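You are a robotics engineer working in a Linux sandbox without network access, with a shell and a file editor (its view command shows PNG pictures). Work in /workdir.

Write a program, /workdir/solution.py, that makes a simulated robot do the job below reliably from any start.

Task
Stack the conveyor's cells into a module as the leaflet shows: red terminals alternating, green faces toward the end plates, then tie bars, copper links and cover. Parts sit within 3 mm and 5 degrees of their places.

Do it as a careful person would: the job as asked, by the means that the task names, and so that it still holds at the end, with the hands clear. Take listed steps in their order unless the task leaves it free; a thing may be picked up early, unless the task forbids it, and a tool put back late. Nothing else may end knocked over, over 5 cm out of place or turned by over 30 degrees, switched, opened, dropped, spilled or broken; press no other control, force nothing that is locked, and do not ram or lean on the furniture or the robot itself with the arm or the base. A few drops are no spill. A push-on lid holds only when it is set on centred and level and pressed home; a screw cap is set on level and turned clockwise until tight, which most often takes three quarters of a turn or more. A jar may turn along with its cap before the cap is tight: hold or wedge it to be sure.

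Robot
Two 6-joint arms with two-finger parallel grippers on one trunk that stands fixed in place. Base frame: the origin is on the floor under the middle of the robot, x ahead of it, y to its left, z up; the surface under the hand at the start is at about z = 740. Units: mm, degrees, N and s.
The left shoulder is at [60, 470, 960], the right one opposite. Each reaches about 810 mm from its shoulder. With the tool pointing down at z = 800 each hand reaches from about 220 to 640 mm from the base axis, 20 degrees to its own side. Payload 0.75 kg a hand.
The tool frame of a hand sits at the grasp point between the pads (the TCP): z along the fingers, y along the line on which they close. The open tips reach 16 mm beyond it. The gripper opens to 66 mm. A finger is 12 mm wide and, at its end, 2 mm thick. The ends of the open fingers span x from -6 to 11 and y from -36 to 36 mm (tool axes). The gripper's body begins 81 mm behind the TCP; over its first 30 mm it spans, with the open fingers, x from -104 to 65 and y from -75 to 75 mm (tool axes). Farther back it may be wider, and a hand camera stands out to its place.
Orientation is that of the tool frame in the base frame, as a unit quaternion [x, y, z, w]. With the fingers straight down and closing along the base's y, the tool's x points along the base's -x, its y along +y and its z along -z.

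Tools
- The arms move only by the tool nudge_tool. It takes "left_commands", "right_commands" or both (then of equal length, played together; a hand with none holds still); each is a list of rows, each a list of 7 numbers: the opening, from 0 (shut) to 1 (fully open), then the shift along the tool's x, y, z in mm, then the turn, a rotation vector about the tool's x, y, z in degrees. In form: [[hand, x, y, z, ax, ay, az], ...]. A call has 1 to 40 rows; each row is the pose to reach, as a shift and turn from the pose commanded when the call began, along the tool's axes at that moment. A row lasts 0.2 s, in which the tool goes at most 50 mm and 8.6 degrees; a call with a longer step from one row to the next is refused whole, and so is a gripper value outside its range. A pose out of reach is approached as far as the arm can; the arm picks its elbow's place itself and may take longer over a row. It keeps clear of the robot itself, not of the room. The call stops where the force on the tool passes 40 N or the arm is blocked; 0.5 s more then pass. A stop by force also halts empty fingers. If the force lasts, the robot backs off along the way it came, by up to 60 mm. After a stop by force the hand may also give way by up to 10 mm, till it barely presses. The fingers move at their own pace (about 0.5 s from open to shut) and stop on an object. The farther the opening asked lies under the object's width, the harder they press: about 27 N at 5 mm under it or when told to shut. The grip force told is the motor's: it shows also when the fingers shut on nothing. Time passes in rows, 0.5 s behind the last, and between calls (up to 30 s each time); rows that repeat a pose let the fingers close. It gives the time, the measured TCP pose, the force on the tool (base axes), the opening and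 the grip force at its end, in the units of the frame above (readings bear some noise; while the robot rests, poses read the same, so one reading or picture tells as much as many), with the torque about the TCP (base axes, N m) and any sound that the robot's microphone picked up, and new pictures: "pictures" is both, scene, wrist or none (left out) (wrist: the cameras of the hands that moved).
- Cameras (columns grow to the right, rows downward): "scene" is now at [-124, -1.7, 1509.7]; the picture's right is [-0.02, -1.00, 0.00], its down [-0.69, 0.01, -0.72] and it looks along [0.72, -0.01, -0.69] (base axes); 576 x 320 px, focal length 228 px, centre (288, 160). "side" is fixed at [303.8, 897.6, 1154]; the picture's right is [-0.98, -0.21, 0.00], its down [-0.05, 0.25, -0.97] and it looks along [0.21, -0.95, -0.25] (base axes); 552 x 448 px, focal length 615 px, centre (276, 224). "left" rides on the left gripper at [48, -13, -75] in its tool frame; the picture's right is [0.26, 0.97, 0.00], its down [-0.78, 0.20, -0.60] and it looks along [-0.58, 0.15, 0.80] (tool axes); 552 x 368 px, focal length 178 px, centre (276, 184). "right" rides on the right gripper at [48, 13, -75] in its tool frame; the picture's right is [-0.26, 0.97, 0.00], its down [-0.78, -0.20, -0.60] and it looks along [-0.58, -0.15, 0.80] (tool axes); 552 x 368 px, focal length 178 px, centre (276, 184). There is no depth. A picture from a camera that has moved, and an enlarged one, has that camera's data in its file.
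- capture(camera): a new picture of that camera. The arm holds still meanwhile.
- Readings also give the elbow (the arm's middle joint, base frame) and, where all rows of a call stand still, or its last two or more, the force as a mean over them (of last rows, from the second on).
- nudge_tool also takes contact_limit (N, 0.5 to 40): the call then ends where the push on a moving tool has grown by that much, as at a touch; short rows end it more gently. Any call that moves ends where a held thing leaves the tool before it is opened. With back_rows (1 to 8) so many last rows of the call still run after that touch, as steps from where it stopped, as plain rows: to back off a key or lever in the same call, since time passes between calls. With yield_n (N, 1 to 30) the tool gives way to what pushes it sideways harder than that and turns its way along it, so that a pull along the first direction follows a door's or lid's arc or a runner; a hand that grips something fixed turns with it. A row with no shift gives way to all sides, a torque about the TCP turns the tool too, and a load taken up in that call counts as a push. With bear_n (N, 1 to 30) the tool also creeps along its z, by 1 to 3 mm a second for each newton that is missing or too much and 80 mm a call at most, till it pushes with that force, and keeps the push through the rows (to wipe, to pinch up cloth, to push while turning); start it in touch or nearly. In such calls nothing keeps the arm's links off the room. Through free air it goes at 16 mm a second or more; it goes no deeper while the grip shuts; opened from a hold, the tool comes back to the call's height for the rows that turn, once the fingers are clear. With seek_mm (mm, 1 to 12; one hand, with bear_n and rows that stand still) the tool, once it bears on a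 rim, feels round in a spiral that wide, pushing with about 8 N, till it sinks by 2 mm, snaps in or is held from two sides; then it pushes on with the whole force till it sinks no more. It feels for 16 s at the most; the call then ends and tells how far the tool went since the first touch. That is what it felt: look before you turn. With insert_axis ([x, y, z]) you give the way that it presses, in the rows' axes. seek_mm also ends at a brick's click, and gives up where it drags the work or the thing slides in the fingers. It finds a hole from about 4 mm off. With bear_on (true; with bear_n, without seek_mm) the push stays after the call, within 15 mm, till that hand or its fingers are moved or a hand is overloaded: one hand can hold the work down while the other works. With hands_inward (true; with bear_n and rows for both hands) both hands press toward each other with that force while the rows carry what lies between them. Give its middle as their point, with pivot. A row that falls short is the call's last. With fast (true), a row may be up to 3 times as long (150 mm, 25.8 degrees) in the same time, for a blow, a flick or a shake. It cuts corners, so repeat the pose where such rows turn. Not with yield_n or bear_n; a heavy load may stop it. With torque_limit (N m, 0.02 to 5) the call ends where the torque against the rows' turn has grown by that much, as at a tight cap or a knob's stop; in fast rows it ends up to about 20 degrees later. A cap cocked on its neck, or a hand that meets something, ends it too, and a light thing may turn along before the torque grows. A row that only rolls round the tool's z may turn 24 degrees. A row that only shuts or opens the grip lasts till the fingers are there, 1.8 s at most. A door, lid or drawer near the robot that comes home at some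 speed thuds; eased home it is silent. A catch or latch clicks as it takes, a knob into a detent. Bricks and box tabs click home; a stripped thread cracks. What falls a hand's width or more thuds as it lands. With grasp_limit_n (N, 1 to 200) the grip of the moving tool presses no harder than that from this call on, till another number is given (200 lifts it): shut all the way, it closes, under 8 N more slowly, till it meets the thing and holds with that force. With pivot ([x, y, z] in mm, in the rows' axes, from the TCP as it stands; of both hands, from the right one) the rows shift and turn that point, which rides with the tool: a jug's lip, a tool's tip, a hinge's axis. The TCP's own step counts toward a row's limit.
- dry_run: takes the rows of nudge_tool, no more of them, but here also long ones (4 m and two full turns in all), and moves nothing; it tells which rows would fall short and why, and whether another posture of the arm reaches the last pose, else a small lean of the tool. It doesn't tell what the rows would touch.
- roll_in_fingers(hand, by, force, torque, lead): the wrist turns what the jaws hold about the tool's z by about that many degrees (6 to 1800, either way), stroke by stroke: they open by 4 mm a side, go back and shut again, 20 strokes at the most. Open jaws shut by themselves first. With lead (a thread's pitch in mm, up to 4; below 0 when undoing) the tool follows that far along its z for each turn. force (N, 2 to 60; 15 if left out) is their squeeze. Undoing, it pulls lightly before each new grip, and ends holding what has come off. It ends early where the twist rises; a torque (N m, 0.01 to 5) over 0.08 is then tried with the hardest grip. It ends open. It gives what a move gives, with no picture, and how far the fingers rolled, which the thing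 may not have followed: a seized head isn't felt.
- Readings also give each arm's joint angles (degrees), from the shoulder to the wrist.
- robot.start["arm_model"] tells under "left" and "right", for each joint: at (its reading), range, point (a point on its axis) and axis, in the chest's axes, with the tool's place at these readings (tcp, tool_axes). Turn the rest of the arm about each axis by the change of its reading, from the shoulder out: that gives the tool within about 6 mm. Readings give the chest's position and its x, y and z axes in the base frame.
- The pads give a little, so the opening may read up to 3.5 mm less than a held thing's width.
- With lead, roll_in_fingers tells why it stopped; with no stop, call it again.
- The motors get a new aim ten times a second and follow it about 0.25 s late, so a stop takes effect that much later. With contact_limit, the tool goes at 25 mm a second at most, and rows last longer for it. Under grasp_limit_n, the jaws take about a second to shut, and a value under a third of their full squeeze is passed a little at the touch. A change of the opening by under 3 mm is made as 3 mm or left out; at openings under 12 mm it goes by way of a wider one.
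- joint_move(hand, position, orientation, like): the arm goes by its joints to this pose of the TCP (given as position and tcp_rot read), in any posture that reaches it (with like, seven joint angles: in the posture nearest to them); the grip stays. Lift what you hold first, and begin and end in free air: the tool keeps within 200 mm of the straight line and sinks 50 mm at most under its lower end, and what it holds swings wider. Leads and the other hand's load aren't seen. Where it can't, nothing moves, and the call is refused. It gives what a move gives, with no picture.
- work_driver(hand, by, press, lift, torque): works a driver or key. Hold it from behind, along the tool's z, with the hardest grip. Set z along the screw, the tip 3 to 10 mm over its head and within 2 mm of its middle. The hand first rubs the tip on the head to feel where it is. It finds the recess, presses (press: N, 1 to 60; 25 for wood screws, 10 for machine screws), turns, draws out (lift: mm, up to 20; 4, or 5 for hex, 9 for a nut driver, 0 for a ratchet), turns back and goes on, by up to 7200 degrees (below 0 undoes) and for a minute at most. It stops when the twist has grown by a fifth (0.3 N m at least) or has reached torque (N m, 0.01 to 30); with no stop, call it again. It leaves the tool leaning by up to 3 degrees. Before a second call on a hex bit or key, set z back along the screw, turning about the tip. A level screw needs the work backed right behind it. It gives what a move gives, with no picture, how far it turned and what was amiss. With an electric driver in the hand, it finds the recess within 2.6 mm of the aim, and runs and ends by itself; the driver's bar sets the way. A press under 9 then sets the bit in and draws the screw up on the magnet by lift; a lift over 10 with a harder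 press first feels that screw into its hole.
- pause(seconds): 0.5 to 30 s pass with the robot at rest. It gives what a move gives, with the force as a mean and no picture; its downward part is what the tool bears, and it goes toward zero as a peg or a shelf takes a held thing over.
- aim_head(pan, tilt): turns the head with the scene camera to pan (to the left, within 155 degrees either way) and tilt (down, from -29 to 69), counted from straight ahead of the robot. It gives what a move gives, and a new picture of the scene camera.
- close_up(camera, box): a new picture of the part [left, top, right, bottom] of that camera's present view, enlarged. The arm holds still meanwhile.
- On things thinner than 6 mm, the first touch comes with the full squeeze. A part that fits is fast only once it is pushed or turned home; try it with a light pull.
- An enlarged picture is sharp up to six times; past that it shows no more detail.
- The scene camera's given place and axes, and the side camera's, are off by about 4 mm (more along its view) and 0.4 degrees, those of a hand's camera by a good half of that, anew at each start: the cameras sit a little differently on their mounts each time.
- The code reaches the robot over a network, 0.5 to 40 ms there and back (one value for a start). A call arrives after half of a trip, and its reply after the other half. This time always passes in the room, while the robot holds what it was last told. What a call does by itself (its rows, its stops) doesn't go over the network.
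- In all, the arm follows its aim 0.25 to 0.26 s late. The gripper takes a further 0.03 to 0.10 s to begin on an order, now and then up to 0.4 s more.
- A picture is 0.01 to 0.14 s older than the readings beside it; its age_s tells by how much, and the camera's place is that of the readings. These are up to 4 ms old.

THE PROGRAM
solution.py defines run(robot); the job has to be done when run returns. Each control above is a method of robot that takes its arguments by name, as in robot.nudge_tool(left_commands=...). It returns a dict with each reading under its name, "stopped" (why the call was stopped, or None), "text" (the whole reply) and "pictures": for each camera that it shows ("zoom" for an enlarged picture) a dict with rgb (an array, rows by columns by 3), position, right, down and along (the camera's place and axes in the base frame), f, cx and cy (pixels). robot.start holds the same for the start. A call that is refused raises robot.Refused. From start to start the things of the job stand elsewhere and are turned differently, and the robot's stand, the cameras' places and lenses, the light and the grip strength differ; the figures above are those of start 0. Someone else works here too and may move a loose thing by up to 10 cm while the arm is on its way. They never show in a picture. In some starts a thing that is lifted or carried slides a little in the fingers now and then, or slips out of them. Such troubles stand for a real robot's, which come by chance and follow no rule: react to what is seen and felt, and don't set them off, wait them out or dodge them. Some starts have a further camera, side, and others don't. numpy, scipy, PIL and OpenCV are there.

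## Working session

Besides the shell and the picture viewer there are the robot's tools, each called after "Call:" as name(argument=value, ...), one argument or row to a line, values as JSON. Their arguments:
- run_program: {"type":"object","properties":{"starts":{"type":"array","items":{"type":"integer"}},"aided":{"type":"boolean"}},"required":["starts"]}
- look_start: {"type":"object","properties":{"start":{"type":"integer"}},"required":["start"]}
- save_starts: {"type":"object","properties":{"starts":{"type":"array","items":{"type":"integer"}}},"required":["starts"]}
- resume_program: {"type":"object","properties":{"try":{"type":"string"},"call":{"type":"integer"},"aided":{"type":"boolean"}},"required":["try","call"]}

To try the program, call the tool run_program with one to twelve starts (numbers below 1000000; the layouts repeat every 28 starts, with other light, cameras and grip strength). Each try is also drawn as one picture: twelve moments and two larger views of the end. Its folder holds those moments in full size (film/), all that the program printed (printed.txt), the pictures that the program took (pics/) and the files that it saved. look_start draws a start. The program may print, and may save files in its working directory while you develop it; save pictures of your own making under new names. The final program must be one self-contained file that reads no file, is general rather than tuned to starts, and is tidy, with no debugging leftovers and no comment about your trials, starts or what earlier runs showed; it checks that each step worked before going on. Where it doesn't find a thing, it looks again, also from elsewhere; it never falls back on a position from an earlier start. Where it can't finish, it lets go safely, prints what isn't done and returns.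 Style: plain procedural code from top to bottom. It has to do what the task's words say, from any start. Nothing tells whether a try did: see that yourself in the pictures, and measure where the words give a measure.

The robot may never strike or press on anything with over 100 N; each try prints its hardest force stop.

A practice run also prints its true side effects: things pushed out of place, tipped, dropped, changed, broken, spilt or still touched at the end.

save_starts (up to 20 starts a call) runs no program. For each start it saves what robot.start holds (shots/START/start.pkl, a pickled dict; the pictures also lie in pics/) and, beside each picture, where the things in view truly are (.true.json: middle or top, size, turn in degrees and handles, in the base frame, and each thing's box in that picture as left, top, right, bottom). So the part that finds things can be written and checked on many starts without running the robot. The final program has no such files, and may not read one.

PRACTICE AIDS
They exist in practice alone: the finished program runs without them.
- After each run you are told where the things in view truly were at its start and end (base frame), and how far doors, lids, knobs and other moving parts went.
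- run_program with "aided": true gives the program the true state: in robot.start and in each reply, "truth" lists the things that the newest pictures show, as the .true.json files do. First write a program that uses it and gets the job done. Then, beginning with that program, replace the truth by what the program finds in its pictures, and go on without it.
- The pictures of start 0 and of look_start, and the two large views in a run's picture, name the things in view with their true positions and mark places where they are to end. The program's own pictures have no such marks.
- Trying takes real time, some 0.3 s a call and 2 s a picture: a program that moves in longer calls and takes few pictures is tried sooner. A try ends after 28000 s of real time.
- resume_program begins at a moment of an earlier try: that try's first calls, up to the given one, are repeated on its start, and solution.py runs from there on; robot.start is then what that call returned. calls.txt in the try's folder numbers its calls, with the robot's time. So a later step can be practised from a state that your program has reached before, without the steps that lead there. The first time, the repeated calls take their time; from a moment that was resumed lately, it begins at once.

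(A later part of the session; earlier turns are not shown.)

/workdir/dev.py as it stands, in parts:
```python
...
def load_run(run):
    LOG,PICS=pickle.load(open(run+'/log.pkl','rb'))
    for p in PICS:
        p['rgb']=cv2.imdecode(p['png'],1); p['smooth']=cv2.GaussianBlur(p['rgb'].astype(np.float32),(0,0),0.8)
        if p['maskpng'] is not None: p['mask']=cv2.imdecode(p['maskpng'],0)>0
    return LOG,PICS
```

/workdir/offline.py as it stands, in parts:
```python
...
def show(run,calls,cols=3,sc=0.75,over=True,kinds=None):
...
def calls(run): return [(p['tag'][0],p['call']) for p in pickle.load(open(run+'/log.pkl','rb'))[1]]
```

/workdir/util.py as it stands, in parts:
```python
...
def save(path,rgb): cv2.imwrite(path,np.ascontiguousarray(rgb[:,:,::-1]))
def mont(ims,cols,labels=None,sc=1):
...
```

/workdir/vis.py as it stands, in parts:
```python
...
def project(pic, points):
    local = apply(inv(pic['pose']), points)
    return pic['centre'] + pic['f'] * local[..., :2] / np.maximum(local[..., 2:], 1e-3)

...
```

Call:
run_program(
  starts=[150,159,165,152,160,141,144,154,156,158,166,167],
)

```text
start 150: the program ran to its end; ended at 1495 s after 994 calls; force stops 0; side effects: none; picture: runs/042_start150/film.png
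truly, at the start (base frame, mm): green-faced short cell middle [333.0, 167.0, 842.0], turned -180.0 degrees; short cell middle [405.0, 167.0, 842.0], turned -180.0 degrees; short cell middle [477.0, 167.0, 842.0], turned -180.0 degrees; short cell middle [549.0, 167.0, 842.0], turned -180.0 degrees; short cell middle [333.0, 333.0, 842.0], turned -180.0 degrees; short cell middle [405.0, 333.0, 842.0], turned -180.0 degrees; short cell middle [549.0, 333.0, 842.0], turned -180.0 degrees; green-faced short cell middle [477.0, 333.0, 842.0], turned -180.0 degrees; eared end plate middle [657.0, -187.0, 802.0], turned 9.0 degrees; tie bar middle [379.0, -449.0, 745.0], turned -90.0 degrees; eared end plate middle [595.0, -35.0, 802.0], turned -7.0 degrees; tie bar middle [447.0, -461.0, 745.0], turned -90.0 degrees; copper link middle [303.0, -164.0, 745.0], turned -90.0 degrees; copper link middle [328.0, -416.0, 745.0], turned 73.0 degrees; copper link middle [554.0, -335.0, 745.0], turned -28.0 degrees; copper link middle [307.0, -643.0, 745.0], turned -141.0 degrees
truly, at the end (base frame, mm): green-faced short cell middle [452.0, -234.0, 816.0], turned -90.0 degrees; short cell middle [453.0, -207.0, 816.0], turned 90.0 degrees; short cell middle [453.0, -181.0, 816.0], turned -90.0 degrees; short cell middle [453.0, -154.0, 816.0], turned 90.0 degrees; short cell middle [453.0, -127.0, 816.0], turned -90.0 degrees; short cell middle [453.0, -100.0, 816.0], turned 90.0 degrees; short cell middle [454.0, -74.0, 816.0], turned -90.0 degrees; green-faced short cell middle [453.0, -47.0, 816.0], turned 90.0 degrees; eared end plate middle [453.0, -24.0, 826.0], turned -90.0 degrees; tie bar middle [479.0, -140.0, 861.0], turned -90.0 degrees; eared end plate middle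 [453.0, -256.0, 826.0], turned -90.0 degrees; tie bar middle [427.0, -140.0, 861.0], turned -90.0 degrees; copper link middle [510.0, -60.0, 864.0], turned -88.0 degrees; copper link middle [509.0, -167.0, 864.0], turned -91.0 degrees; copper link middle [510.0, -221.0, 864.0], turned -91.0 degrees; copper link middle [397.0, -140.0, 864.0], turned -89.0 degrees

start 159: the program ran to its end; ended at 1999 s after 1325 calls; force stops 0; side effects: none; picture: runs/042_start159/film.png
truly, at the start (base frame, mm): green-faced short cell middle [383.0, 67.0, 842.0], turned -180.0 degrees; short cell middle [455.0, 67.0, 842.0], turned -180.0 degrees; short cell middle [527.0, 67.0, 842.0], turned -180.0 degrees; short cell middle [599.0, 67.0, 842.0], turned -180.0 degrees; short cell middle [383.0, 233.0, 842.0], turned -180.0 degrees; short cell middle [455.0, 233.0, 842.0], turned -180.0 degrees; short cell middle [599.0, 233.0, 842.0], turned -180.0 degrees; green-faced short cell middle [527.0, 233.0, 842.0], turned -180.0 degrees; eared end plate middle [697.0, -340.0, 802.0], turned -7.0 degrees; tie bar middle [388.0, -449.0, 745.0], turned -92.0 degrees; eared end plate middle [703.0, -131.0, 802.0], turned -21.0 degrees; tie bar middle [498.0, -582.0, 745.0], turned -89.0 degrees; copper link middle [444.0, -435.0, 745.0], turned 6.0 degrees; copper link middle [443.0, -504.0, 745.0], turned -99.0 degrees; copper link middle [446.0, -582.0, 745.0], turned -146.0 degrees; copper link middle [440.0, -724.0, 745.0], turned -139.0 degrees
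truly, at the end (base frame, mm): green-faced short cell middle [503.0, -335.0, 816.0], turned -90.0 degrees; short cell middle [503.0, -281.0, 816.0], turned -89.0 degrees; short cell middle [502.0, -228.0, 816.0], turned -90.0 degrees; short cell middle [504.0, -200.0, 816.0], turned 91.0 degrees; short cell middle [503.0, -308.0, 816.0], turned 90.0 degrees; short cell middle [503.0, -254.0, 816.0], turned 91.0 degrees; short cell middle [502.0, -173.0, 816.0], turned -89.0 degrees; green-faced short cell middle [503.0, -146.0, 816.0], turned 91.0 degrees; eared end plate middle [503.0, -122.0, 826.0], turned -90.0 degrees; tie bar middle [530.0, -240.0, 861.0], turned -90.0 degrees; eared end plate middle [504.0, -357.0, 826.0], turned -90.0 degrees; tie bar middle [478.0, -239.0, 861.0], turned -90.0 degrees; copper link middle [560.0, -214.0, 864.0], turned 87.0 degrees; copper link middle [560.0, -266.0, 864.0], turned -89.0 degrees; copper link middle [560.0, -321.0, 864.0], turned -91.0 degrees; copper link middle [448.0, -294.0, 864.0], turned -90.0 degrees

start 165: the program ran to its end; ended at 1736 s after 1155 calls; force stops 0; side effects: none; picture: runs/042_start165/film.png
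truly, at the start (base frame, mm): green-faced short cell middle [333.0, 117.0, 842.0], turned -180.0 degrees; short cell middle [405.0, 117.0, 842.0], turned -180.0 degrees; short cell middle [477.0, 117.0, 842.0], turned -180.0 degrees; short cell middle [549.0, 117.0, 842.0], turned -180.0 degrees; short cell middle [333.0, 283.0, 842.0], turned -180.0 degrees; short cell middle [405.0, 283.0, 842.0], turned -180.0 degrees; short cell middle [549.0, 283.0, 842.0], turned -180.0 degrees; green-faced short cell middle [477.0, 283.0, 842.0], turned -180.0 degrees; eared end plate middle [612.0, -302.0, 802.0], turned 10.0 degrees; tie bar middle [406.0, -599.0, 745.0], turned 91.0 degrees; eared end plate middle [614.0, -61.0, 802.0], turned -11.0 degrees; tie bar middle [493.0, -491.0, 745.0], turned 97.0 degrees; copper link middle [348.0, -441.0, 745.0], turned 99.0 degrees; copper link middle [306.0, -169.0, 745.0], turned 103.0 degrees; copper link middle [287.0, -517.0, 745.0], turned -85.0 degrees; copper link middle [286.0, -392.0, 745.0], turned -34.0 degrees
truly, at the end (base frame, mm): green-faced short cell middle [453.0, -284.0, 816.0], turned -90.0 degrees; short cell middle [454.0, -258.0, 816.0], turned 90.0 degrees; short cell middle [452.0, -176.0, 816.0], turned -89.0 degrees; short cell middle [452.0, -149.0, 816.0], turned 90.0 degrees; short cell middle [453.0, -231.0, 816.0], turned -90.0 degrees; short cell middle [454.0, -203.0, 816.0], turned 91.0 degrees; short cell middle [452.0, -122.0, 816.0], turned -90.0 degrees; green-faced short cell middle [453.0, -95.0, 816.0], turned 90.0 degrees; eared end plate middle [453.0, -73.0, 826.0], turned -90.0 degrees; tie bar middle [427.0, -189.0, 862.0], turned 90.0 degrees; eared end plate middle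 [452.0, -307.0, 826.0], turned 90.0 degrees; tie bar middle [479.0, -189.0, 862.0], turned 90.0 degrees; copper link middle [509.0, -271.0, 864.0], turned 88.0 degrees; copper link middle [508.0, -109.0, 864.0], turned 88.0 degrees; copper link middle [397.0, -135.0, 864.0], turned -90.0 degrees; copper link middle [509.0, -217.0, 864.0], turned -92.0 degrees

start 152: the program ran to its end; ended at 1896 s after 1273 calls; force stops 0; side effects: none; picture: runs/042_start152/film.png
truly, at the start (base frame, mm): green-faced short cell middle [383.0, 17.0, 842.0], turned -180.0 degrees; short cell middle [455.0, 17.0, 842.0], turned -180.0 degrees; short cell middle [527.0, 17.0, 842.0], turned -180.0 degrees; short cell middle [599.0, 17.0, 842.0], turned -180.0 degrees; short cell middle [383.0, 183.0, 842.0], turned -180.0 degrees; short cell middle [455.0, 183.0, 842.0], turned -180.0 degrees; short cell middle [599.0, 183.0, 842.0], turned -180.0 degrees; green-faced short cell middle [527.0, 183.0, 842.0], turned -180.0 degrees; eared end plate middle [661.0, -400.0, 802.0], turned 17.0 degrees; tie bar middle [435.0, -624.0, 745.0], turned -91.0 degrees; eared end plate middle [668.0, -153.0, 802.0], turned -16.0 degrees; tie bar middle [556.0, -592.0, 745.0], turned -79.0 degrees; copper link middle [352.0, -266.0, 745.0], turned -117.0 degrees; copper link middle [370.0, -508.0, 745.0], turned 114.0 degrees; copper link middle [321.0, -723.0, 745.0], turned -66.0 degrees; copper link middle [351.0, -830.0, 745.0], turned -57.0 degrees
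truly, at the end (base frame, mm): green-faced short cell middle [503.0, -385.0, 816.0], turned -90.0 degrees; short cell middle [502.0, -331.0, 816.0], turned -90.0 degrees; short cell middle [502.0, -276.0, 816.0], turned -90.0 degrees; short cell middle [503.0, -222.0, 816.0], turned -90.0 degrees; short cell middle [503.0, -358.0, 816.0], turned 90.0 degrees; short cell middle [502.0, -303.0, 816.0], turned 89.0 degrees; short cell middle [503.0, -249.0, 816.0], turned 90.0 degrees; green-faced short cell middle [502.0, -196.0, 816.0], turned 90.0 degrees; eared end plate middle [502.0, -173.0, 826.0], turned 90.0 degrees; tie bar middle [528.0, -291.0, 861.0], turned -90.0 degrees; eared end plate middle [503.0, -407.0, 826.0], turned -90.0 degrees; tie bar middle [478.0, -289.0, 861.0], turned -90.0 degrees; copper link middle [559.0, -210.0, 864.0], turned 91.0 degrees; copper link middle [559.0, -317.0, 864.0], turned 90.0 degrees; copper link middle [447.0, -289.0, 864.0], turned -90.0 degrees; copper link middle [447.0, -344.0, 864.0], turned -90.0 degrees

start 160: the program ran to its end; ended at 1548 s after 1048 calls; force stops 0; side effects: none; picture: runs/042_start160/film.png
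truly, at the start (base frame, mm): green-faced short cell middle [333.0, 67.0, 842.0], turned -180.0 degrees; short cell middle [405.0, 67.0, 842.0], turned -180.0 degrees; short cell middle [477.0, 67.0, 842.0], turned -180.0 degrees; short cell middle [549.0, 67.0, 842.0], turned -180.0 degrees; short cell middle [333.0, 233.0, 842.0], turned -180.0 degrees; short cell middle [405.0, 233.0, 842.0], turned -180.0 degrees; short cell middle [549.0, 233.0, 842.0], turned -180.0 degrees; green-faced short cell middle [477.0, 233.0, 842.0], turned -180.0 degrees; eared end plate middle [594.0, -326.0, 802.0], turned -8.0 degrees; tie bar middle [403.0, -546.0, 745.0], turned -94.0 degrees; eared end plate middle [678.0, -221.0, 802.0], turned 20.0 degrees; tie bar middle [459.0, -570.0, 745.0], turned -90.0 degrees; copper link middle [296.0, -422.0, 745.0], turned 52.0 degrees; copper link middle [659.0, -429.0, 745.0], turned -170.0 degrees; copper link middle [387.0, -752.0, 745.0], turned -109.0 degrees; copper link middle [327.0, -571.0, 745.0], turned 69.0 degrees
truly, at the end (base frame, mm): green-faced short cell middle [453.0, -335.0, 816.0], turned -90.0 degrees; short cell middle [453.0, -280.0, 816.0], turned -90.0 degrees; short cell middle [453.0, -227.0, 816.0], turned -90.0 degrees; short cell middle [454.0, -200.0, 816.0], turned 90.0 degrees; short cell middle [454.0, -307.0, 816.0], turned 90.0 degrees; short cell middle [453.0, -254.0, 816.0], turned 90.0 degrees; short cell middle [452.0, -173.0, 816.0], turned -90.0 degrees; green-faced short cell middle [454.0, -146.0, 816.0], turned 90.0 degrees; eared end plate middle [453.0, -124.0, 826.0], turned 90.0 degrees; tie bar middle [480.0, -239.0, 862.0], turned -90.0 degrees; eared end plate middle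 [454.0, -357.0, 826.0], turned 90.0 degrees; tie bar middle [427.0, -240.0, 862.0], turned -90.0 degrees; copper link middle [510.0, -213.0, 864.0], turned 89.0 degrees; copper link middle [397.0, -187.0, 864.0], turned -87.0 degrees; copper link middle [397.0, -294.0, 864.0], turned -88.0 degrees; copper link middle [508.0, -321.0, 864.0], turned 88.0 degrees

start 141: the program ran to its end; ended at 1509 s after 1020 calls; force stops 0; side effects: none; picture: runs/042_start141/film.png
truly, at the start (base frame, mm): green-faced short cell middle [333.0, 167.0, 842.0], turned -180.0 degrees; short cell middle [405.0, 167.0, 842.0], turned -180.0 degrees; short cell middle [477.0, 167.0, 842.0], turned -180.0 degrees; short cell middle [549.0, 167.0, 842.0], turned -180.0 degrees; short cell middle [333.0, 333.0, 842.0], turned -180.0 degrees; short cell middle [405.0, 333.0, 842.0], turned -180.0 degrees; short cell middle [549.0, 333.0, 842.0], turned -180.0 degrees; green-faced short cell middle [477.0, 333.0, 842.0], turned -180.0 degrees; eared end plate middle [655.0, -165.0, 802.0], turned 0.0 degrees; tie bar middle [400.0, -455.0, 745.0], turned -90.0 degrees; eared end plate middle [590.0, -58.0, 802.0], turned 5.0 degrees; tie bar middle [454.0, -482.0, 745.0], turned -89.0 degrees; copper link middle [297.0, -157.0, 745.0], turned -64.0 degrees; copper link middle [293.0, -403.0, 745.0], turned 97.0 degrees; copper link middle [299.0, -515.0, 745.0], turned -153.0 degrees; copper link middle [350.0, -643.0, 745.0], turned 8.0 degrees
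truly, at the end (base frame, mm): green-faced short cell middle [453.0, -235.0, 816.0], turned -90.0 degrees; short cell middle [453.0, -208.0, 816.0], turned 90.0 degrees; short cell middle [453.0, -181.0, 816.0], turned -90.0 degrees; short cell middle [453.0, -155.0, 816.0], turned 90.0 degrees; short cell middle [453.0, -127.0, 816.0], turned -90.0 degrees; short cell middle [453.0, -100.0, 816.0], turned 90.0 degrees; short cell middle [453.0, -74.0, 816.0], turned -90.0 degrees; green-faced short cell middle [453.0, -47.0, 816.0], turned 90.0 degrees; eared end plate middle [453.0, -257.0, 826.0], turned 90.0 degrees; tie bar middle [479.0, -141.0, 861.0], turned -90.0 degrees; eared end plate middle [453.0, -23.0, 826.0], turned 90.0 degrees; tie bar middle [427.0, -141.0, 861.0], turned 90.0 degrees; copper link middle [509.0, -60.0, 864.0], turned -92.0 degrees; copper link middle [509.0, -221.0, 864.0], turned 90.0 degrees; copper link middle [397.0, -141.0, 864.0], turned -92.0 degrees; copper link middle [397.0, -194.0, 864.0], turned 90.0 degrees

start 144: the program ran to its end; ended at 1473 s after 998 calls; force stops 0; side effects: none; picture: runs/042_start144/film.png
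truly, at the start (base frame, mm): green-faced short cell middle [333.0, 267.0, 842.0], turned -180.0 degrees; short cell middle [405.0, 267.0, 842.0], turned -180.0 degrees; short cell middle [477.0, 267.0, 842.0], turned -180.0 degrees; short cell middle [549.0, 267.0, 842.0], turned -180.0 degrees; short cell middle [333.0, 433.0, 842.0], turned -180.0 degrees; short cell middle [405.0, 433.0, 842.0], turned -180.0 degrees; short cell middle [549.0, 433.0, 842.0], turned -180.0 degrees; green-faced short cell middle [477.0, 433.0, 842.0], turned -180.0 degrees; eared end plate middle [664.0, -132.0, 802.0], turned 8.0 degrees; tie bar middle [404.0, -341.0, 745.0], turned -85.0 degrees; eared end plate middle [643.0, 83.0, 802.0], turned -4.0 degrees; tie bar middle [473.0, -335.0, 745.0], turned -82.0 degrees; copper link middle [287.0, -246.0, 745.0], turned 93.0 degrees; copper link middle [318.0, -388.0, 745.0], turned -42.0 degrees; copper link middle [408.0, -579.0, 745.0], turned -176.0 degrees; copper link middle [296.0, -50.0, 745.0], turned -77.0 degrees
truly, at the end (base frame, mm): green-faced short cell middle [452.0, -134.0, 816.0], turned -90.0 degrees; short cell middle [453.0, -108.0, 816.0], turned 90.0 degrees; short cell middle [453.0, -81.0, 816.0], turned -90.0 degrees; short cell middle [454.0, -54.0, 816.0], turned 90.0 degrees; short cell middle [453.0, -27.0, 816.0], turned -90.0 degrees; short cell middle [453.0, 0.0, 816.0], turned 90.0 degrees; short cell middle [453.0, 27.0, 816.0], turned -89.0 degrees; green-faced short cell middle [453.0, 54.0, 816.0], turned 90.0 degrees; eared end plate middle [453.0, 77.0, 826.0], turned 90.0 degrees; tie bar middle [479.0, -40.0, 861.0], turned 90.0 degrees; eared end plate middle [453.0,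 -157.0, 826.0], turned -90.0 degrees; tie bar middle [427.0, -40.0, 861.0], turned 90.0 degrees; copper link middle [510.0, -67.0, 864.0], turned -90.0 degrees; copper link middle [510.0, -120.0, 864.0], turned -92.0 degrees; copper link middle [397.0, -94.0, 864.0], turned -89.0 degrees; copper link middle [509.0, -14.0, 864.0], turned -89.0 degrees

start 154: the program ran to its end; ended at 1354 s after 892 calls; force stops 0; side effects: none; picture: runs/042_start154/film.png
truly, at the start (base frame, mm): green-faced short cell middle [333.0, 117.0, 842.0], turned -180.0 degrees; short cell middle [405.0, 117.0, 842.0], turned -180.0 degrees; short cell middle [477.0, 117.0, 842.0], turned -180.0 degrees; short cell middle [549.0, 117.0, 842.0], turned -180.0 degrees; short cell middle [333.0, 283.0, 842.0], turned -180.0 degrees; short cell middle [405.0, 283.0, 842.0], turned -180.0 degrees; short cell middle [549.0, 283.0, 842.0], turned -180.0 degrees; green-faced short cell middle [477.0, 283.0, 842.0], turned -180.0 degrees; eared end plate middle [677.0, -246.0, 802.0], turned -8.0 degrees; tie bar middle [408.0, -507.0, 745.0], turned -92.0 degrees; eared end plate middle [602.0, -70.0, 802.0], turned 10.0 degrees; tie bar middle [452.0, -486.0, 745.0], turned -89.0 degrees; copper link middle [289.0, -245.0, 745.0], turned 178.0 degrees; copper link middle [344.0, -731.0, 745.0], turned 117.0 degrees; copper link middle [338.0, -500.0, 745.0], turned -58.0 degrees; copper link middle [353.0, -669.0, 745.0], turned -176.0 degrees
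truly, at the end (base frame, mm): green-faced short cell middle [453.0, -283.0, 816.0], turned -90.0 degrees; short cell middle [453.0, -256.0, 816.0], turned 90.0 degrees; short cell middle [452.0, -203.0, 816.0], turned 90.0 degrees; short cell middle [452.0, -150.0, 816.0], turned 90.0 degrees; short cell middle [453.0, -177.0, 816.0], turned -90.0 degrees; short cell middle [452.0, -230.0, 816.0], turned -90.0 degrees; short cell middle [453.0, -123.0, 816.0], turned -90.0 degrees; green-faced short cell middle [453.0, -96.0, 816.0], turned 90.0 degrees; eared end plate middle [453.0, -73.0, 826.0], turned -90.0 degrees; tie bar middle [479.0, -191.0, 862.0], turned -90.0 degrees; eared end plate middle [453.0, -307.0, 826.0], turned 90.0 degrees; tie bar middle [517.0, -488.0, 745.0], turned -98.0 degrees; copper link middle [289.0, -245.0, 745.0], turned 178.0 degrees; copper link middle [344.0, -731.0, 745.0], turned 117.0 degrees; copper link middle [338.0, -500.0, 745.0], turned -58.0 degrees; copper link middle [353.0, -669.0, 745.0], turned -176.0 degrees

start 156: the program ran to its end; ended at 1804 s after 1134 calls; force stops 0; side effects: none; picture: runs/042_start156/film.png
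truly, at the start (base frame, mm): green-faced short cell middle [383.0, 117.0, 842.0], turned -180.0 degrees; short cell middle [455.0, 117.0, 842.0], turned -180.0 degrees; short cell middle [527.0, 117.0, 842.0], turned -180.0 degrees; short cell middle [599.0, 117.0, 842.0], turned -180.0 degrees; short cell middle [383.0, 283.0, 842.0], turned -180.0 degrees; short cell middle [455.0, 283.0, 842.0], turned -180.0 degrees; short cell middle [599.0, 283.0, 842.0], turned -180.0 degrees; green-faced short cell middle [527.0, 283.0, 842.0], turned -180.0 degrees; eared end plate middle [712.0, -277.0, 802.0], turned 0.0 degrees; tie bar middle [463.0, -498.0, 745.0], turned -90.0 degrees; eared end plate middle [653.0, -136.0, 802.0], turned 5.0 degrees; tie bar middle [503.0, -496.0, 745.0], turned -89.0 degrees; copper link middle [341.0, -288.0, 745.0], turned -32.0 degrees; copper link middle [366.0, -365.0, 745.0], turned 17.0 degrees; copper link middle [361.0, -721.0, 745.0], turned -157.0 degrees; copper link middle [493.0, -702.0, 745.0], turned -136.0 degrees
truly, at the end (base frame, mm): green-faced short cell middle [504.0, -284.0, 816.0], turned -90.0 degrees; short cell middle [502.0, -230.0, 816.0], turned -90.0 degrees; short cell middle [502.0, -176.0, 816.0], turned -90.0 degrees; short cell middle [502.0, -150.0, 816.0], turned 90.0 degrees; short cell middle [503.0, -256.0, 816.0], turned 90.0 degrees; short cell middle [503.0, -203.0, 816.0], turned 90.0 degrees; short cell middle [502.0, -122.0, 816.0], turned -90.0 degrees; green-faced short cell middle [503.0, -95.0, 816.0], turned 90.0 degrees; eared end plate middle [502.0, -73.0, 826.0], turned 90.0 degrees; tie bar middle [528.0, -191.0, 861.0], turned 90.0 degrees; eared end plate middle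 [503.0, -307.0, 826.0], turned -90.0 degrees; tie bar middle [477.0, -190.0, 861.0], turned -90.0 degrees; copper link middle [559.0, -163.0, 864.0], turned 91.0 degrees; copper link middle [558.0, -216.0, 864.0], turned -91.0 degrees; copper link middle [447.0, -243.0, 864.0], turned -87.0 degrees; copper link middle [447.0, -191.0, 864.0], turned -89.0 degrees

start 158: the program ran to its end; ended at 1719 s after 1123 calls; force stops 0; side effects: none; picture: runs/042_start158/film.png
truly, at the start (base frame, mm): green-faced short cell middle [333.0, 117.0, 842.0], turned -180.0 degrees; short cell middle [405.0, 117.0, 842.0], turned -180.0 degrees; short cell middle [477.0, 117.0, 842.0], turned -180.0 degrees; short cell middle [549.0, 117.0, 842.0], turned -180.0 degrees; short cell middle [333.0, 283.0, 842.0], turned -180.0 degrees; short cell middle [405.0, 283.0, 842.0], turned -180.0 degrees; short cell middle [549.0, 283.0, 842.0], turned -180.0 degrees; green-faced short cell middle [477.0, 283.0, 842.0], turned -180.0 degrees; eared end plate middle [661.0, -238.0, 802.0], turned -13.0 degrees; tie bar middle [408.0, -484.0, 745.0], turned -91.0 degrees; eared end plate middle [597.0, -85.0, 802.0], turned 6.0 degrees; tie bar middle [478.0, -549.0, 745.0], turned -89.0 degrees; copper link middle [305.0, -201.0, 745.0], turned -93.0 degrees; copper link middle [291.0, -442.0, 745.0], turned -83.0 degrees; copper link middle [317.0, -509.0, 745.0], turned 168.0 degrees; copper link middle [295.0, -633.0, 745.0], turned -74.0 degrees
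truly, at the end (base frame, mm): green-faced short cell middle [453.0, -284.0, 816.0], turned -90.0 degrees; short cell middle [453.0, -257.0, 816.0], turned 90.0 degrees; short cell middle [453.0, -231.0, 816.0], turned -90.0 degrees; short cell middle [453.0, -150.0, 816.0], turned 90.0 degrees; short cell middle [452.0, -203.0, 816.0], turned 90.0 degrees; short cell middle [453.0, -177.0, 816.0], turned -90.0 degrees; short cell middle [453.0, -123.0, 816.0], turned -90.0 degrees; green-faced short cell middle [453.0, -96.0, 816.0], turned 90.0 degrees; eared end plate middle [453.0, -307.0, 826.0], turned 90.0 degrees; tie bar middle [480.0, -189.0, 861.0], turned -90.0 degrees; eared end plate middle [453.0, -72.0, 826.0], turned -90.0 degrees; tie bar middle [428.0, -189.0, 861.0], turned -90.0 degrees; copper link middle [510.0, -109.0, 864.0], turned -90.0 degrees; copper link middle [509.0, -217.0, 864.0], turned -90.0 degrees; copper link middle [510.0, -270.0, 864.0], turned 90.0 degrees; copper link middle [397.0, -189.0, 864.0], turned -91.0 degrees

start 166: the program ran to its end; ended at 1930 s after 1291 calls; force stops 0; side effects: none; picture: runs/042_start166/film.png
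truly, at the start (base frame, mm): green-faced short cell middle [383.0, 67.0, 842.0], turned -180.0 degrees; short cell middle [455.0, 67.0, 842.0], turned -180.0 degrees; short cell middle [527.0, 67.0, 842.0], turned -180.0 degrees; short cell middle [599.0, 67.0, 842.0], turned -180.0 degrees; short cell middle [383.0, 233.0, 842.0], turned -180.0 degrees; short cell middle [455.0, 233.0, 842.0], turned -180.0 degrees; short cell middle [599.0, 233.0, 842.0], turned -180.0 degrees; green-faced short cell middle [527.0, 233.0, 842.0], turned -180.0 degrees; eared end plate middle [714.0, -287.0, 802.0], turned 9.0 degrees; tie bar middle [450.0, -555.0, 745.0], turned -90.0 degrees; eared end plate middle [683.0, -90.0, 802.0], turned -7.0 degrees; tie bar middle [541.0, -605.0, 745.0], turned 96.0 degrees; copper link middle [368.0, -419.0, 745.0], turned 155.0 degrees; copper link middle [376.0, -784.0, 745.0], turned 151.0 degrees; copper link middle [557.0, -432.0, 745.0], turned -18.0 degrees; copper link middle [457.0, -755.0, 745.0], turned 16.0 degrees
truly, at the end (base frame, mm): green-faced short cell middle [504.0, -333.0, 816.0], turned -90.0 degrees; short cell middle [503.0, -280.0, 816.0], turned -90.0 degrees; short cell middle [503.0, -227.0, 816.0], turned -90.0 degrees; short cell middle [502.0, -200.0, 816.0], turned 90.0 degrees; short cell middle [502.0, -306.0, 816.0], turned 90.0 degrees; short cell middle [502.0, -253.0, 816.0], turned 90.0 degrees; short cell middle [503.0, -173.0, 816.0], turned -90.0 degrees; green-faced short cell middle [503.0, -146.0, 816.0], turned 90.0 degrees; eared end plate middle [504.0, -123.0, 826.0], turned -90.0 degrees; tie bar middle [529.0, -240.0, 862.0], turned -90.0 degrees; eared end plate middle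 [503.0, -357.0, 826.0], turned -90.0 degrees; tie bar middle [478.0, -239.0, 862.0], turned 90.0 degrees; copper link middle [559.0, -214.0, 864.0], turned 93.0 degrees; copper link middle [447.0, -293.0, 864.0], turned 88.0 degrees; copper link middle [447.0, -240.0, 864.0], turned 88.0 degrees; copper link middle [560.0, -159.0, 864.0], turned -90.0 degrees

start 167: the program ran to its end; ended at 1849 s after 861 calls; force stops 0; side effects: pm cell on the floor; picture: runs/042_start167/film.png
truly, at the start (base frame, mm): green-faced short cell middle [383.0, 117.0, 842.0], turned -180.0 degrees; short cell middle [455.0, 117.0, 842.0], turned -180.0 degrees; short cell middle [527.0, 117.0, 842.0], turned -180.0 degrees; short cell middle [599.0, 117.0, 842.0], turned -180.0 degrees; short cell middle [383.0, 283.0, 842.0], turned -180.0 degrees; short cell middle [455.0, 283.0, 842.0], turned -180.0 degrees; short cell middle [599.0, 283.0, 842.0], turned -180.0 degrees; green-faced short cell middle [527.0, 283.0, 842.0], turned -180.0 degrees; eared end plate middle [708.0, -285.0, 802.0], turned 0.0 degrees; tie bar middle [456.0, -523.0, 745.0], turned -89.0 degrees; eared end plate middle [669.0, -73.0, 802.0], turned 11.0 degrees; tie bar middle [529.0, -496.0, 745.0], turned 100.0 degrees; copper link middle [386.0, -420.0, 745.0], turned 54.0 degrees; copper link middle [327.0, -722.0, 745.0], turned -83.0 degrees; copper link middle [348.0, -126.0, 745.0], turned -74.0 degrees; copper link middle [369.0, -620.0, 745.0], turned -85.0 degrees
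truly, at the end (base frame, mm): green-faced short cell middle [503.0, -283.0, 816.0], turned -90.0 degrees; short cell middle [503.0, -256.0, 816.0], turned 90.0 degrees; short cell middle [502.0, -203.0, 816.0], turned 90.0 degrees; short cell middle [502.0, -177.0, 816.0], turned -90.0 degrees; short cell middle [73.0, 324.0, 13.0], turned -62.0 degrees; short cell middle [502.0, -230.0, 816.0], turned -90.0 degrees; short cell middle [502.0, -150.0, 816.0], turned 90.0 degrees; green-faced short cell middle [527.0, 283.0, 842.0], turned -180.0 degrees; eared end plate middle [503.0, -307.0, 826.0], turned -90.0 degrees; tie bar middle [456.0, -523.0, 745.0], turned -89.0 degrees; eared end plate middle [600.0, -720.0, 802.0], turned -90.0 degrees; tie bar middle [529.0, -496.0, 745.0], turned 100.0 degrees; copper link middle [386.0, -420.0, 745.0], turned 54.0 degrees; copper link middle [327.0, -722.0, 745.0], turned -83.0 degrees; copper link middle [400.0, -569.0, 745.0], turned -60.0 degrees; copper link middle [323.0, -578.0, 745.0], turned -88.0 degrees
```

```bash
cd /workdir; for s in 150 159 165 152 160 141 144 154 156 158 166 167; do echo "--- $s"; cat runs/042_start$s/printed.txt | head -3; grep -E "^(carry|set_down|give_up|lower|park|view_from|review|tip_up|build|Not|NO PLAN|FOUND|PLAN RISE)" runs/042_start$s/out.txt | cut -c1-130 | uniq -c | head -14; done
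```

```text
--- 150
--- 159
      1 view_from: the viewpoint is out of reach
      1 carry: the cell hangs too low
--- 165
      1 view_from: the viewpoint is out of reach
--- 152
      2 view_from: the viewpoint is out of reach
      1 carry: the cell has slid in the fingers
      2 carry: there is no way on for the cell as it lies in the fingers
--- 160
      2 view_from: the viewpoint is out of reach
      1 FOUND copper link [ 661.37 -420.7   740.  ] 0 [  6.67 -87.96   0.     0.     0.     9.82]
--- 141
      1 carry: the cell has slid in the fingers
      1 carry: the part has slipped out of the fingers
      1 FOUND tie bar [ 478.45 -491.64  739.85] 0 [  25.88    2.93  -26.93    0.67    0.15 -179.66]
--- 144
--- 154
      1 view_from: the viewpoint is out of reach
      1 carry: the part has slipped out of the fingers
      1 FOUND tie bar [ 514.71 -492.55  739.94] 0 [  54.15   -4.12 -175.95   -0.14    0.6    -9.11]
      1 carry: the part has slipped out of the fingers
      1 FOUND tie bar [ 405.78 -511.74  739.87] 0 [ -6.05  -0.1  -27.81   0.     0.76   0.5 ]
      1 NO PLAN tie bar [ 514.71 -492.55  739.94]
      1 NO PLAN tie bar [ 517.21 -491.74  740.45]
      1 NO PLAN tie bar [ 518.66 -491.88  738.86]
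      1 NO PLAN tie bar [ 517.86 -490.6   740.37]
      1 NO PLAN tie bar [ 517.3  -490.66  740.61]
      1 review: the viewpoint is out of reach
      1 NO PLAN tie bar [ 517.3  -490.66  740.61]
      1 NO PLAN tie bar [ 517.62 -491.57  740.51]
      1 NO PLAN tie bar [ 516.24 -492.36  739.88]
--- 156
--- 158
      1 view_from: the viewpoint is out of reach
      2 carry: the cell has slid in the fingers
--- 166
      1 view_from: the viewpoint is out of reach
--- 167
      1 carry: the cell has slid in the fingers
      1 carry: the part has slipped out of the fingers
      1 FOUND cell [402.74 156.39 797.41] 18 [  4.49  24.79 -43.13   2.33  19.5    4.13]
      1 PLAN RISE l c8 h-13 slip 0 cell [402.74 156.39 797.41]
     12 view_from: the viewpoint is out of reach
      1 build: no cell could be put in its place
      1 Not done, as these parts are missing: cell, cell, end plate, tie bar, tie bar, copper link, copper link, copper link, copper link,
```

```bash
cd /workdir && awk '/^== s10/{f=1} f' runs/042_start154/out.txt | grep -v -E "hunt|trace" | cut -c1-170 | head -90
```

```text
== s10 call 789 t 1184 wall 1761 cpu 162 {'joint_move': 7, 'aim_head': 2, 'close_up': 208, 'nudge_tool': 1273}
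PLAN r c4 L8 q30>38 tie bar [ 450.95 -491.22  740.  ]
  travel right 34.0 [[40.0, 41.0, 94.0], [40.0, 41.0, 94.0], [17.0, 108.0, 55.0], [23.0, 110.0, 48.0]] 
  sight 0.93 [ 2.15  0.62  0.23  0.05 -0.03 -0.03]
  gap 15.2 23.7 [-0.04  1.47  1.05  0.19 -0.28 -0.02]
  held 0.92 [-0.48 -0.08 -1.14  0.05  0.5   0.04] [0.53 1.87 2.35 1.1  0.3  0.26] 0 15.2
  travel right 23.0 [[26.0, 109.0, 45.0], [11.0, 100.0, 68.0], [36.0, 62.0, 87.0], [37.0, 65.0, 83.0]] 
   >> 799 nudge_tool heard: thud | stopped in row 10 (right hand): the held thing left the tool; the commanded pose is now the measured one
STOP [ 460.11 -486.89  936.75] [  2.93  11.41  99.51 -10.55  68.8  -87.66] 0.0
carry: the part has slipped out of the fingers
FAILED
LOST tie bar [ 460.57 -488.44  915.89]
  travel right 284.0 [[6.0, 86.0, 85.0], [6.0, 86.0, 85.0], [-12.0, 99.0, 93.0], [-12.0, 99.0, 93.0]] 
FOUND tie bar [ 514.71 -492.55  739.94] 0 [  54.15   -4.12 -175.95   -0.14    0.6    -9.11]
PLAN r c4 L8 q25>38 tie bar [ 406.54 -512.44  740.  ]
  travel right 43.0 [[-13.0, 99.0, 93.0], [-13.0, 99.0, 93.0], [17.0, 121.0, 43.0], [17.0, 121.0, 43.0]] 
  sight 0.94 [ 2.56  0.66  0.2   0.03 -0.05 -0.07]
  gap 15.2 23.7 [-0.29  0.77  0.09 -0.43 -0.24 -0.04]
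   >> 814 nudge_tool stopped in row 7 (right hand): the held thing left the tool; the commanded pose is now the measured one
STOP [ 411.6  -510.34  788.  ] [ -0.46  20.4  120.72 -14.69  38.78 -81.67] 0.0
carry: the part has slipped out of the fingers
FAILED
LOST tie bar [ 411.82 -511.64  767.68]
  travel right 134.0 [[7.0, 116.0, 55.0], [7.0, 116.0, 55.0], [-12.0, 99.0, 93.0], [-12.0, 99.0, 93.0]] 
FOUND tie bar [ 405.78 -511.74  739.87] 0 [ -6.05  -0.1  -27.81   0.     0.76   0.5 ]
PLAN r c4 L8 q25>32 tie bar [ 405.78 -511.74  739.87]
  travel right 43.0 [[-13.0, 99.0, 92.0], [-13.0, 99.0, 92.0], [17.0, 120.0, 44.0], [17.0, 120.0, 44.0]] 
  sight 0.96 [ 3.29  2.65  2.44  0.22  0.02 -0.19]
  gap 15.2 24.3 [ 1.17 -1.06  0.6  -0.06 -0.24  0.01]
  held 0.92 [-0.29  0.13 -0.03 -0.    0.37  0.12] [0.52 1.85 2.37 1.11 0.3  0.24] 0 15.2
  travel right 23.0 [[21.0, 119.0, 41.0], [4.0, 110.0, 67.0], [29.0, 74.0, 74.0], [30.0, 77.0, 70.0]] 
  module 0.78 [ 1.21  0.17  0.57 -0.28 -0.52  0.12] [0.23 0.17 0.11 0.09 0.13 0.04]
  mate 0.82 [-0.67  0.12 -0.   -0.08 -0.44  0.  ]
  mate 0.0 [0. 0. 0. 0. 0. 0.]
  held 0.91 [0.47 0.16 0.04 0.06 0.21 0.08] [0.54 1.85 2.33 1.09 0.3  0.26] 0 15.2
  module 0.77 [ 0.21 -0.02  0.17  0.01 -0.09 -0.05] [0.22 0.14 0.1  0.08 0.12 0.04]
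  mate 0.83 [-0.05  0.13 -0.04 -0.09 -0.01  0.  ]
  mate 0.0 [0. 0. 0. 0. 0. 0.]
  held 0.92 [-0.29  0.14  0.06 -0.    0.36  0.09] [0.51 1.85 2.36 1.1  0.3  0.25] 0 15.2
  before [-0.06  0.52  1.62 -0.23  0.44 -0.08] [ 32.22  30.62  77.46   4.06  67.97 117.1 ]
  sink 8.6 9.7
  entered [-0.86  0.03 -8.09 -0.66  1.17 -0.22] -6.621022913700358
  sink 4.8 1.9
  module 0.75 [-0.15 -0.39 -0.29 -0.19  0.18  0.08] [0.19 0.14 0.08 0.07 0.1  0.03]
  mate 0.83 [-0.04  0.03 -0.01 -0.   -0.01  0.  ]
  mate 0.0 [0. 0. 0. 0. 0. 0.]
  held 0.88 [0.82 0.07 0.54 0.06 0.76 0.04] [0.52 1.89 2.45 1.16 0.3  0.26] 1 15.2
  down [-0.54  0.99 -0.7  -0.39 -0.33  0.15]
  base 0.81 [-0.49 -0.34  0.98 -0.09  0.02 -0.15] [0.21 0.15 0.1  0.08 0.11 0.03]
  RESULT tie bar 0.92 [-0.3   0.99  0.43]
    other end plate 0.84 [0.95 1.24 0.68]
    other end plate 0.81 [-0.59 -0.87 -0.14]
== s11 call 863 t 1296 wall 1911 cpu 174 {'joint_move': 9, 'aim_head': 2, 'close_up': 221, 'nudge_tool': 1394}
NO PLAN tie bar [ 514.71 -492.55  739.94]
  travel right 68.0 [[26.0, 67.0, 83.0], [26.0, 67.0, 83.0], [16.0, 92.0, 73.0], [16.0, 92.0, 73.0]] 
  sight 0.89 [ 2.5   0.82  0.51  0.03 -0.04 -0.02]
NO PLAN tie bar [ 517.21 -491.74  740.45]
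  travel right 186.0 [[15.0, 92.0, 73.0], [15.0, 92.0, 73.0], [-11.0, 129.0, 38.0], [-11.0, 129.0, 38.0]] 
  sight 0.89 [ 1.45 -0.14 -1.59  0.04  0.08 -0.09]
NO PLAN tie bar [ 518.66 -491.88  738.86]
  travel right 164.0 [[-12.0, 129.0, 38.0], [-12.0, 129.0, 38.0], [21.0, 86.0, 72.0], [21.0, 86.0, 72.0]] 
  sight 0.9 [-0.81  1.28  1.51  0.37  0.    0.15]
NO PLAN tie bar [ 517.86 -490.6   740.37]
  travel right 145.0 [[22.0, 86.0, 72.0], [22.0, 86.0, 72.0], [24.0, 81.0, 81.0], [24.0, 81.0, 81.0]] 
  sight 0.79 [-0.56 -0.06  0.24 -0.03  0.04 -0.07]
NO PLAN tie bar [ 517.3  -490.66  740.61]
review: the viewpoint is out of reach
NO PLAN tie bar [ 517.3  -490.66  740.61]
  travel right 165.0 [[25.0, 81.0, 80.0], [25.0, 81.0, 80.0], [8.0, 105.0, 64.0], [8.0, 105.0, 64.0]] 
  sight 0.89 [ 0.33 -0.91 -0.1  -0.08 -0.04  0.08]
NO PLAN tie bar [ 517.62 -491.57  740.51]
  travel right 75.0 [[8.0, 105.0, 64.0], [8.0, 105.0, 64.0], [9.0, 105.0, 62.0], [9.0, 105.0, 62.0]] 
  sight 0.95 [-1.38 -0.79 -0.62  0.02  0.01 -0.05]
NO PLAN tie bar [ 516.24 -492.36  739.88]
  travel right 68.0 [[9.0, 105.0, 62.0], [9.0, 105.0, 62.0], [17.0, 90.0, 73.0], [17.0, 90.0, 73.0]] 
  sight 0.87 [ 1.16  0.96  0.5   0.02 -0.06  0.04]
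NO PLAN tie bar [ 517.41 -491.4   740.38]
  travel right 178.0 [[17.0, 90.0, 74.0], [17.0, 90.0, 74.0], [16.0, 91.0, 73.0], [16.0, 91.0, 73.0]] 
  sight 0.89 [ 0.06 -0.22  0.3   0.01  0.05 -0.02]
NO PLAN tie bar [ 517.47 -491.61  740.69]
  travel right 181.0 [[16.0, 91.0, 73.0], [16.0, 91.0, 73.0], [-11.0, 128.0, 38.0], [-11.0, 128.0, 38.0]] 
  sight 0.89 [ 1.25 -0.66 -1.77  0.03  0.08 -0.16]
NO PLAN tie bar [ 518.72 -492.28  738.92]
  travel right 164.0 [[-12.0, 129.0, 38.0], [-12.0, 129.0, 38.0], [21.0, 86.0, 72.0], [21.0, 86.0, 72.0]] 
  sight 0.9 [-0.88  1.29  1.35  0.29 -0.01  0.25]
NO PLAN tie bar [ 517.84 -490.99  740.27]
  travel right 145.0 [[22.0, 85.0, 72.0], [22.0, 85.0, 72.0], [24.0, 81.0, 81.0], [24.0, 81.0, 81.0]] 
  sight 0.81 [-0.32 -0.07  0.84  0.02  0.04 -0.18]
NO PLAN tie bar [ 517.51 -491.05  741.11]
review: the viewpoint is out of reach
```

```bash
cd /workdir && grep -n -B25 -A30 "slipped out" runs/042_start167/out.txt | grep -v -E "hunt" | cut -c1-180; python3 - <<'E'
from offline import *
c=calls('runs/042_start154'); print([x for x in c if x[1]>800][:30])
show('runs/042_start154',[804,805,806,866,868,870,872],3,0.8,True,['tie bar','cover','copper link'])
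E
```

```text
225-  module 0.81 [-0.48  0.43  0.18  0.23  0.02  0.19] [0.45 0.62 0.45 0.21 0.18 0.24]
226-  held 0.83 [-0.23 -0.13  0.57 -0.17 -0.48 -0.13] [0.24 0.43 0.18 0.28 0.12 0.14] 2 26.3
227-  down [-0.16  0.44  0.66 -0.4   0.01 -0.46]
228-  base 0.83 [ 0.87 -0.   -0.16 -0.21 -0.19 -0.16] [0.15 0.18 0.39 0.15 0.15 0.05]
229-  RESULT cell 0.82 [-0.3   2.84 -0.02]
230-    other end plate 0.92 [0.35 0.59 0.06]
231-  travel right 46.0 [[41.0, 47.0, 104.0], [41.0, 47.0, 104.0], [8.0, 103.0, 58.0], [8.0, 103.0, 58.0]] 
232-  base 0.85 [ 0.64 -0.23  0.77 -0.05 -0.05 -0.28] [0.17 0.16 0.31 0.1  0.16 0.06]
233-  RESULT cell 0.9 [ 0.42  3.08 -0.11]
234-    other end plate 0.9 [0.87 0.77 0.12]
235-== s2 call 224 t 423 wall 613 cpu 76 {'joint_move': 7, 'aim_head': 2, 'close_up': 63, 'nudge_tool': 390}
236-PLAN l c15 D39L23 q12>55H(-139,101,0) cell [383.2  285.66 790.  ]
237-  travel right 65.0 [[8.0, 103.0, 58.0], [8.0, 103.0, 58.0], [-11.0, 99.0, 92.0], [-11.0, 99.0, 92.0]] 
238-  travel left 25.0 [[-11.0, 98.0, 93.0], [-11.0, 98.0, 93.0], [3.0, 116.0, 59.0], [3.0, 116.0, 59.0]] 
239-  sight 0.92 [-0.79  0.13 -0.83 -0.05 -0.14  0.15]
242-  gap 26.3 33.0 [ 0.39  0.41  0.53 -0.15  0.16  0.03]
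243-  held 0.89 [ 0.13 -1.09  0.41  0.1   0.24  0.11] [0.47 0.23 0.13 0.18 0.3  0.1 ] 1 26.3
244-  routes [(37, 47), (37, 47), (37, 47), (23, 33), (23, 33), (23, 33)]
245-  travel left 23.0 [[9.0, 119.0, 50.0], [8.0, 118.0, 51.0], [50.0, 46.0, 66.0], [54.0, 51.0, 58.0]] 
246-  held 0.9 [ 0.29 -0.84  0.38 -0.04  0.34  0.15] [0.47 0.23 0.12 0.18 0.3  0.1 ] 1 26.3
247-  watch 0.2 0.1 [390.98 221.45 827.81]
248-   >> 235 nudge_tool stopped in row 4 (left hand): the held thing left the tool; the commanded pose is now the measured one
249-STOP [395.61 138.37 908.23] [ 35.63  18.6   97.76  27.12  52.02 108.92] 0.0
250:carry: the part has slipped out of the fingers
251-FAILED
252-LOST cell [398.25 131.6  840.54]
253-  travel left 116.0 [[11.0, 88.0, 66.0], [11.0, 88.0, 66.0], [-11.0, 98.0, 93.0], [-11.0, 98.0, 93.0]] 
254-  trace 0.3 [0.77 0.  ] [455. 120. 790.] [0.   0.01] [398. 132. 790.] [0. 0.] [0.14] [0.]
255-  trace 0.3 [0.63 0.24] [437. 157. 790.] [ 0. -0.] [428. 154. 790.] [0. 0.] [0.27] [0.54]
256-  trace 5 [0.62 0.23] [409. 116. 788.] [-0.07  0.31] [398. 132. 790.] [0. 0.] [0.14] [0.]
257-  trace 5 [0.78 0.4 ] [396. 151. 807.] [-0.03  0.28] [398. 132. 841.] [-0.02 -0.03] [0.06] [-0.36]
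258-  trace 5 [0.83 0.41] [403. 157. 797.] [0.01 0.3 ] [428. 154. 798.] [0. 0.] [0.27] [0.83]
259-  trace 5 [0.83 0.41] [403. 156. 797.] [0.01 0.3 ] [426. 150. 801.] [-0.04  0.  ] [0.27] [0.75]
260-  trace 5 [0.8  0.41] [400. 154. 801.] [-0.01  0.29] [400. 152. 804.] [-0.06 -0.14] [0.42] [0.]
261-  trace 5 [0.8  0.41] [400. 154. 802.] [-0.01  0.29] [385. 156. 806.] [0.02 0.5 ] [0.49] [1.]
262-  trace 5 [0.44 0.42] [447. 162. 819.] [-0.14  0.99] [437. 155. 815.] [ 0.06 -0.98] [0.46] [0.]
263-  trace 5 [0.64 0.34] [360. 149. 854.] [0.07 1.  ] [354. 143. 854.] [-0.01  0.91] [0.45] [-0.]
264-FOUND cell [402.74 156.39 797.41] 18 [  4.49  24.79 -43.13   2.33  19.5    4.13]
265-PLAN RISE l c8 h-13 slip 0 cell [402.74 156.39 797.41]
266-  travel left 58.0 [[-12.0, 99.0, 93.0], [-12.0, 99.0, 93.0], [-7.0, 124.0, 38.0], [-7.0, 124.0, 38.0]] 
267-  sight 0.79 [-3.07 -2.6   2.69 -1.02  1.81 -0.99]
268-  travel left 45.0 [[-6.0, 124.0, 38.0], [-6.0, 124.0, 38.0], [41.0, 47.0, 96.0], [41.0, 47.0, 96.0]] 
269-  sight 0.92 [-1.34  0.65 -0.78 -0.1  -0.72  0.51]
272-  gap 6.5 [-0.42 -0.3  -0.42 -0.16 -0.11  0.02]
274-  swung 6.5
275-LOST cell [397.62 154.4  795.07]
276-   >> 260 nudge_tool heard: thud
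277-  travel left 63.0 [[23.0, 78.0, 71.0], [23.0, 78.0, 71.0], [-11.0, 98.0, 93.0], [-11.0, 98.0, 93.0]] 
278-  trace 0.3 [0.82 0.  ] [456. 120. 790.] [-0.   -0.02] [398. 154. 790.] [0. 0.] [-0.36] [0.]
279-  trace 0.3 [0.82 0.  ] [456. 120. 790.] [-0.   -0.02] [453. 118. 790.] [0. 0.] [-0.] [1.]
280-  trace 5 [ 0.38 -0.19] [373. 150. 788.] [0.02 0.21] [398. 154. 790.] [0. 0.] [-0.36] [0.]
[('s', 805), ('s', 806), ('s', 807), ('s', 808), ('r', 810), ('s', 820), ('s', 821), ('s', 822), ('s', 823), ('r', 825), ('r', 831), ('r', 833), ('r', 843), ('r', 860), ('r', 863), ('r', 865), ('r', 867), ('r', 869), ('r', 871), ('r', 873), ('r', 875), ('r', 877), ('r', 879), ('r', 881), ('r', 883), ('r', 885), ('r', 887), ('r', 889), ('r', 891)]
```

View /workdir/tmp/m.png

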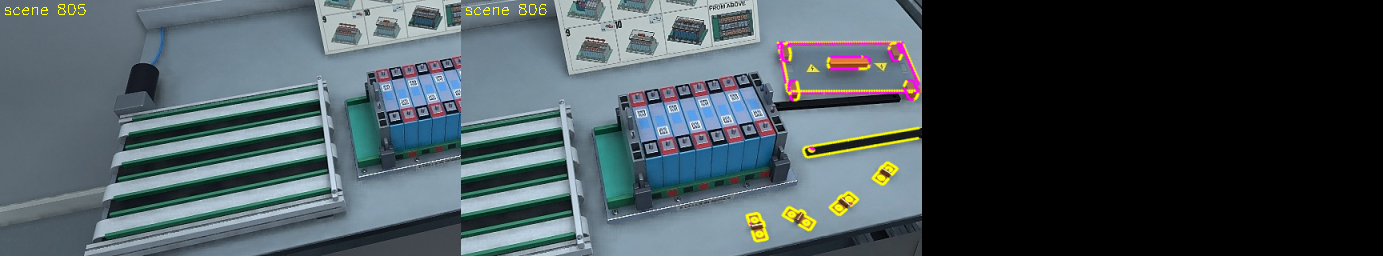

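```bash
cd /workdir && cat > a52.py <<'E'
from offline import *
run='runs/042_start167'
LOG,P=load_run(run)
ps=[p for p in P if p['tag']=='left' and p['call']>560]
print([(p['call'],p['pose'][:3,3].round().tolist()) for p in ps][:40])
ims=[]
xs=np.arange(320,660,0.5); ys=np.arange(60,260,0.5)
for p in ps:
    if not (250<p['pose'][0,3]<620 and 0<p['pose'][1,3]<330): continue
    pts=np.stack([*np.meshgrid(xs,ys),np.full((len(ys),len(xs)),798.)],-1)
    uv=project(p,pts.reshape(-1,3)).reshape(len(ys),len(xs),2).astype(np.float32)
    im=cv2.remap(p['rgb'],uv[...,0],uv[...,1],cv2.INTER_LINEAR)
    for x in (383,455,527,599): im[:30,int((x-320)*2)]=(255,0,0)
    ims.append((im,'%d %s'%(p['call'],p['pose'][:3,3].round().tolist())))
save('tmp/m.png',mont([i[0] for i in ims[:6]],2,[i[1] for i in ims[:6]],1))
E
python3 a52.py
```

```text
[(596, [590.0, 120.0, 1013.0]), (606, [594.0, 102.0, 967.0]), (608, [580.0, 84.0, 985.0]), (610, [553.0, 52.0, 993.0]), (612, [524.0, 24.0, 996.0]), (614, [496.0, -3.0, 994.0]), (616, [468.0, -34.0, 994.0]), (618, [437.0, -62.0, 994.0]), (620, [404.0, -88.0, 995.0]), (622, [378.0, -106.0, 949.0]), (624, [379.0, -105.0, 911.0]), (683, [614.0, 288.0, 1012.0]), (688, [616.0, 273.0, 965.0]), (690, [605.0, 217.0, 998.0]), (692, [591.0, 175.0, 1044.0]), (694, [566.0, 122.0, 1078.0]), (696, [544.0, 77.0, 1045.0]), (698, [517.0, 37.0, 1000.0]), (700, [487.0, 2.0, 1000.0]), (702, [455.0, -31.0, 1000.0]), (704, [423.0, -57.0, 1000.0]), (706, [388.0, -84.0, 1002.0]), (708, [380.0, -100.0, 931.0]), (710, [380.0, -99.0, 911.0]), (772, [331.0, 212.0, 1038.0]), (774, [331.0, 265.0, 1040.0]), (780, [522.0, 281.0, 1037.0]), (798, [256.0, 5.0, 1035.0]), (800, [281.0, 52.0, 1038.0]), (806, [505.0, 72.0, 1035.0]), (825, [350.0, 351.0, 1042.0]), (839, [495.0, 351.0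, 1036.0]), (845, [663.0, 455.0, 1030.0])]
```

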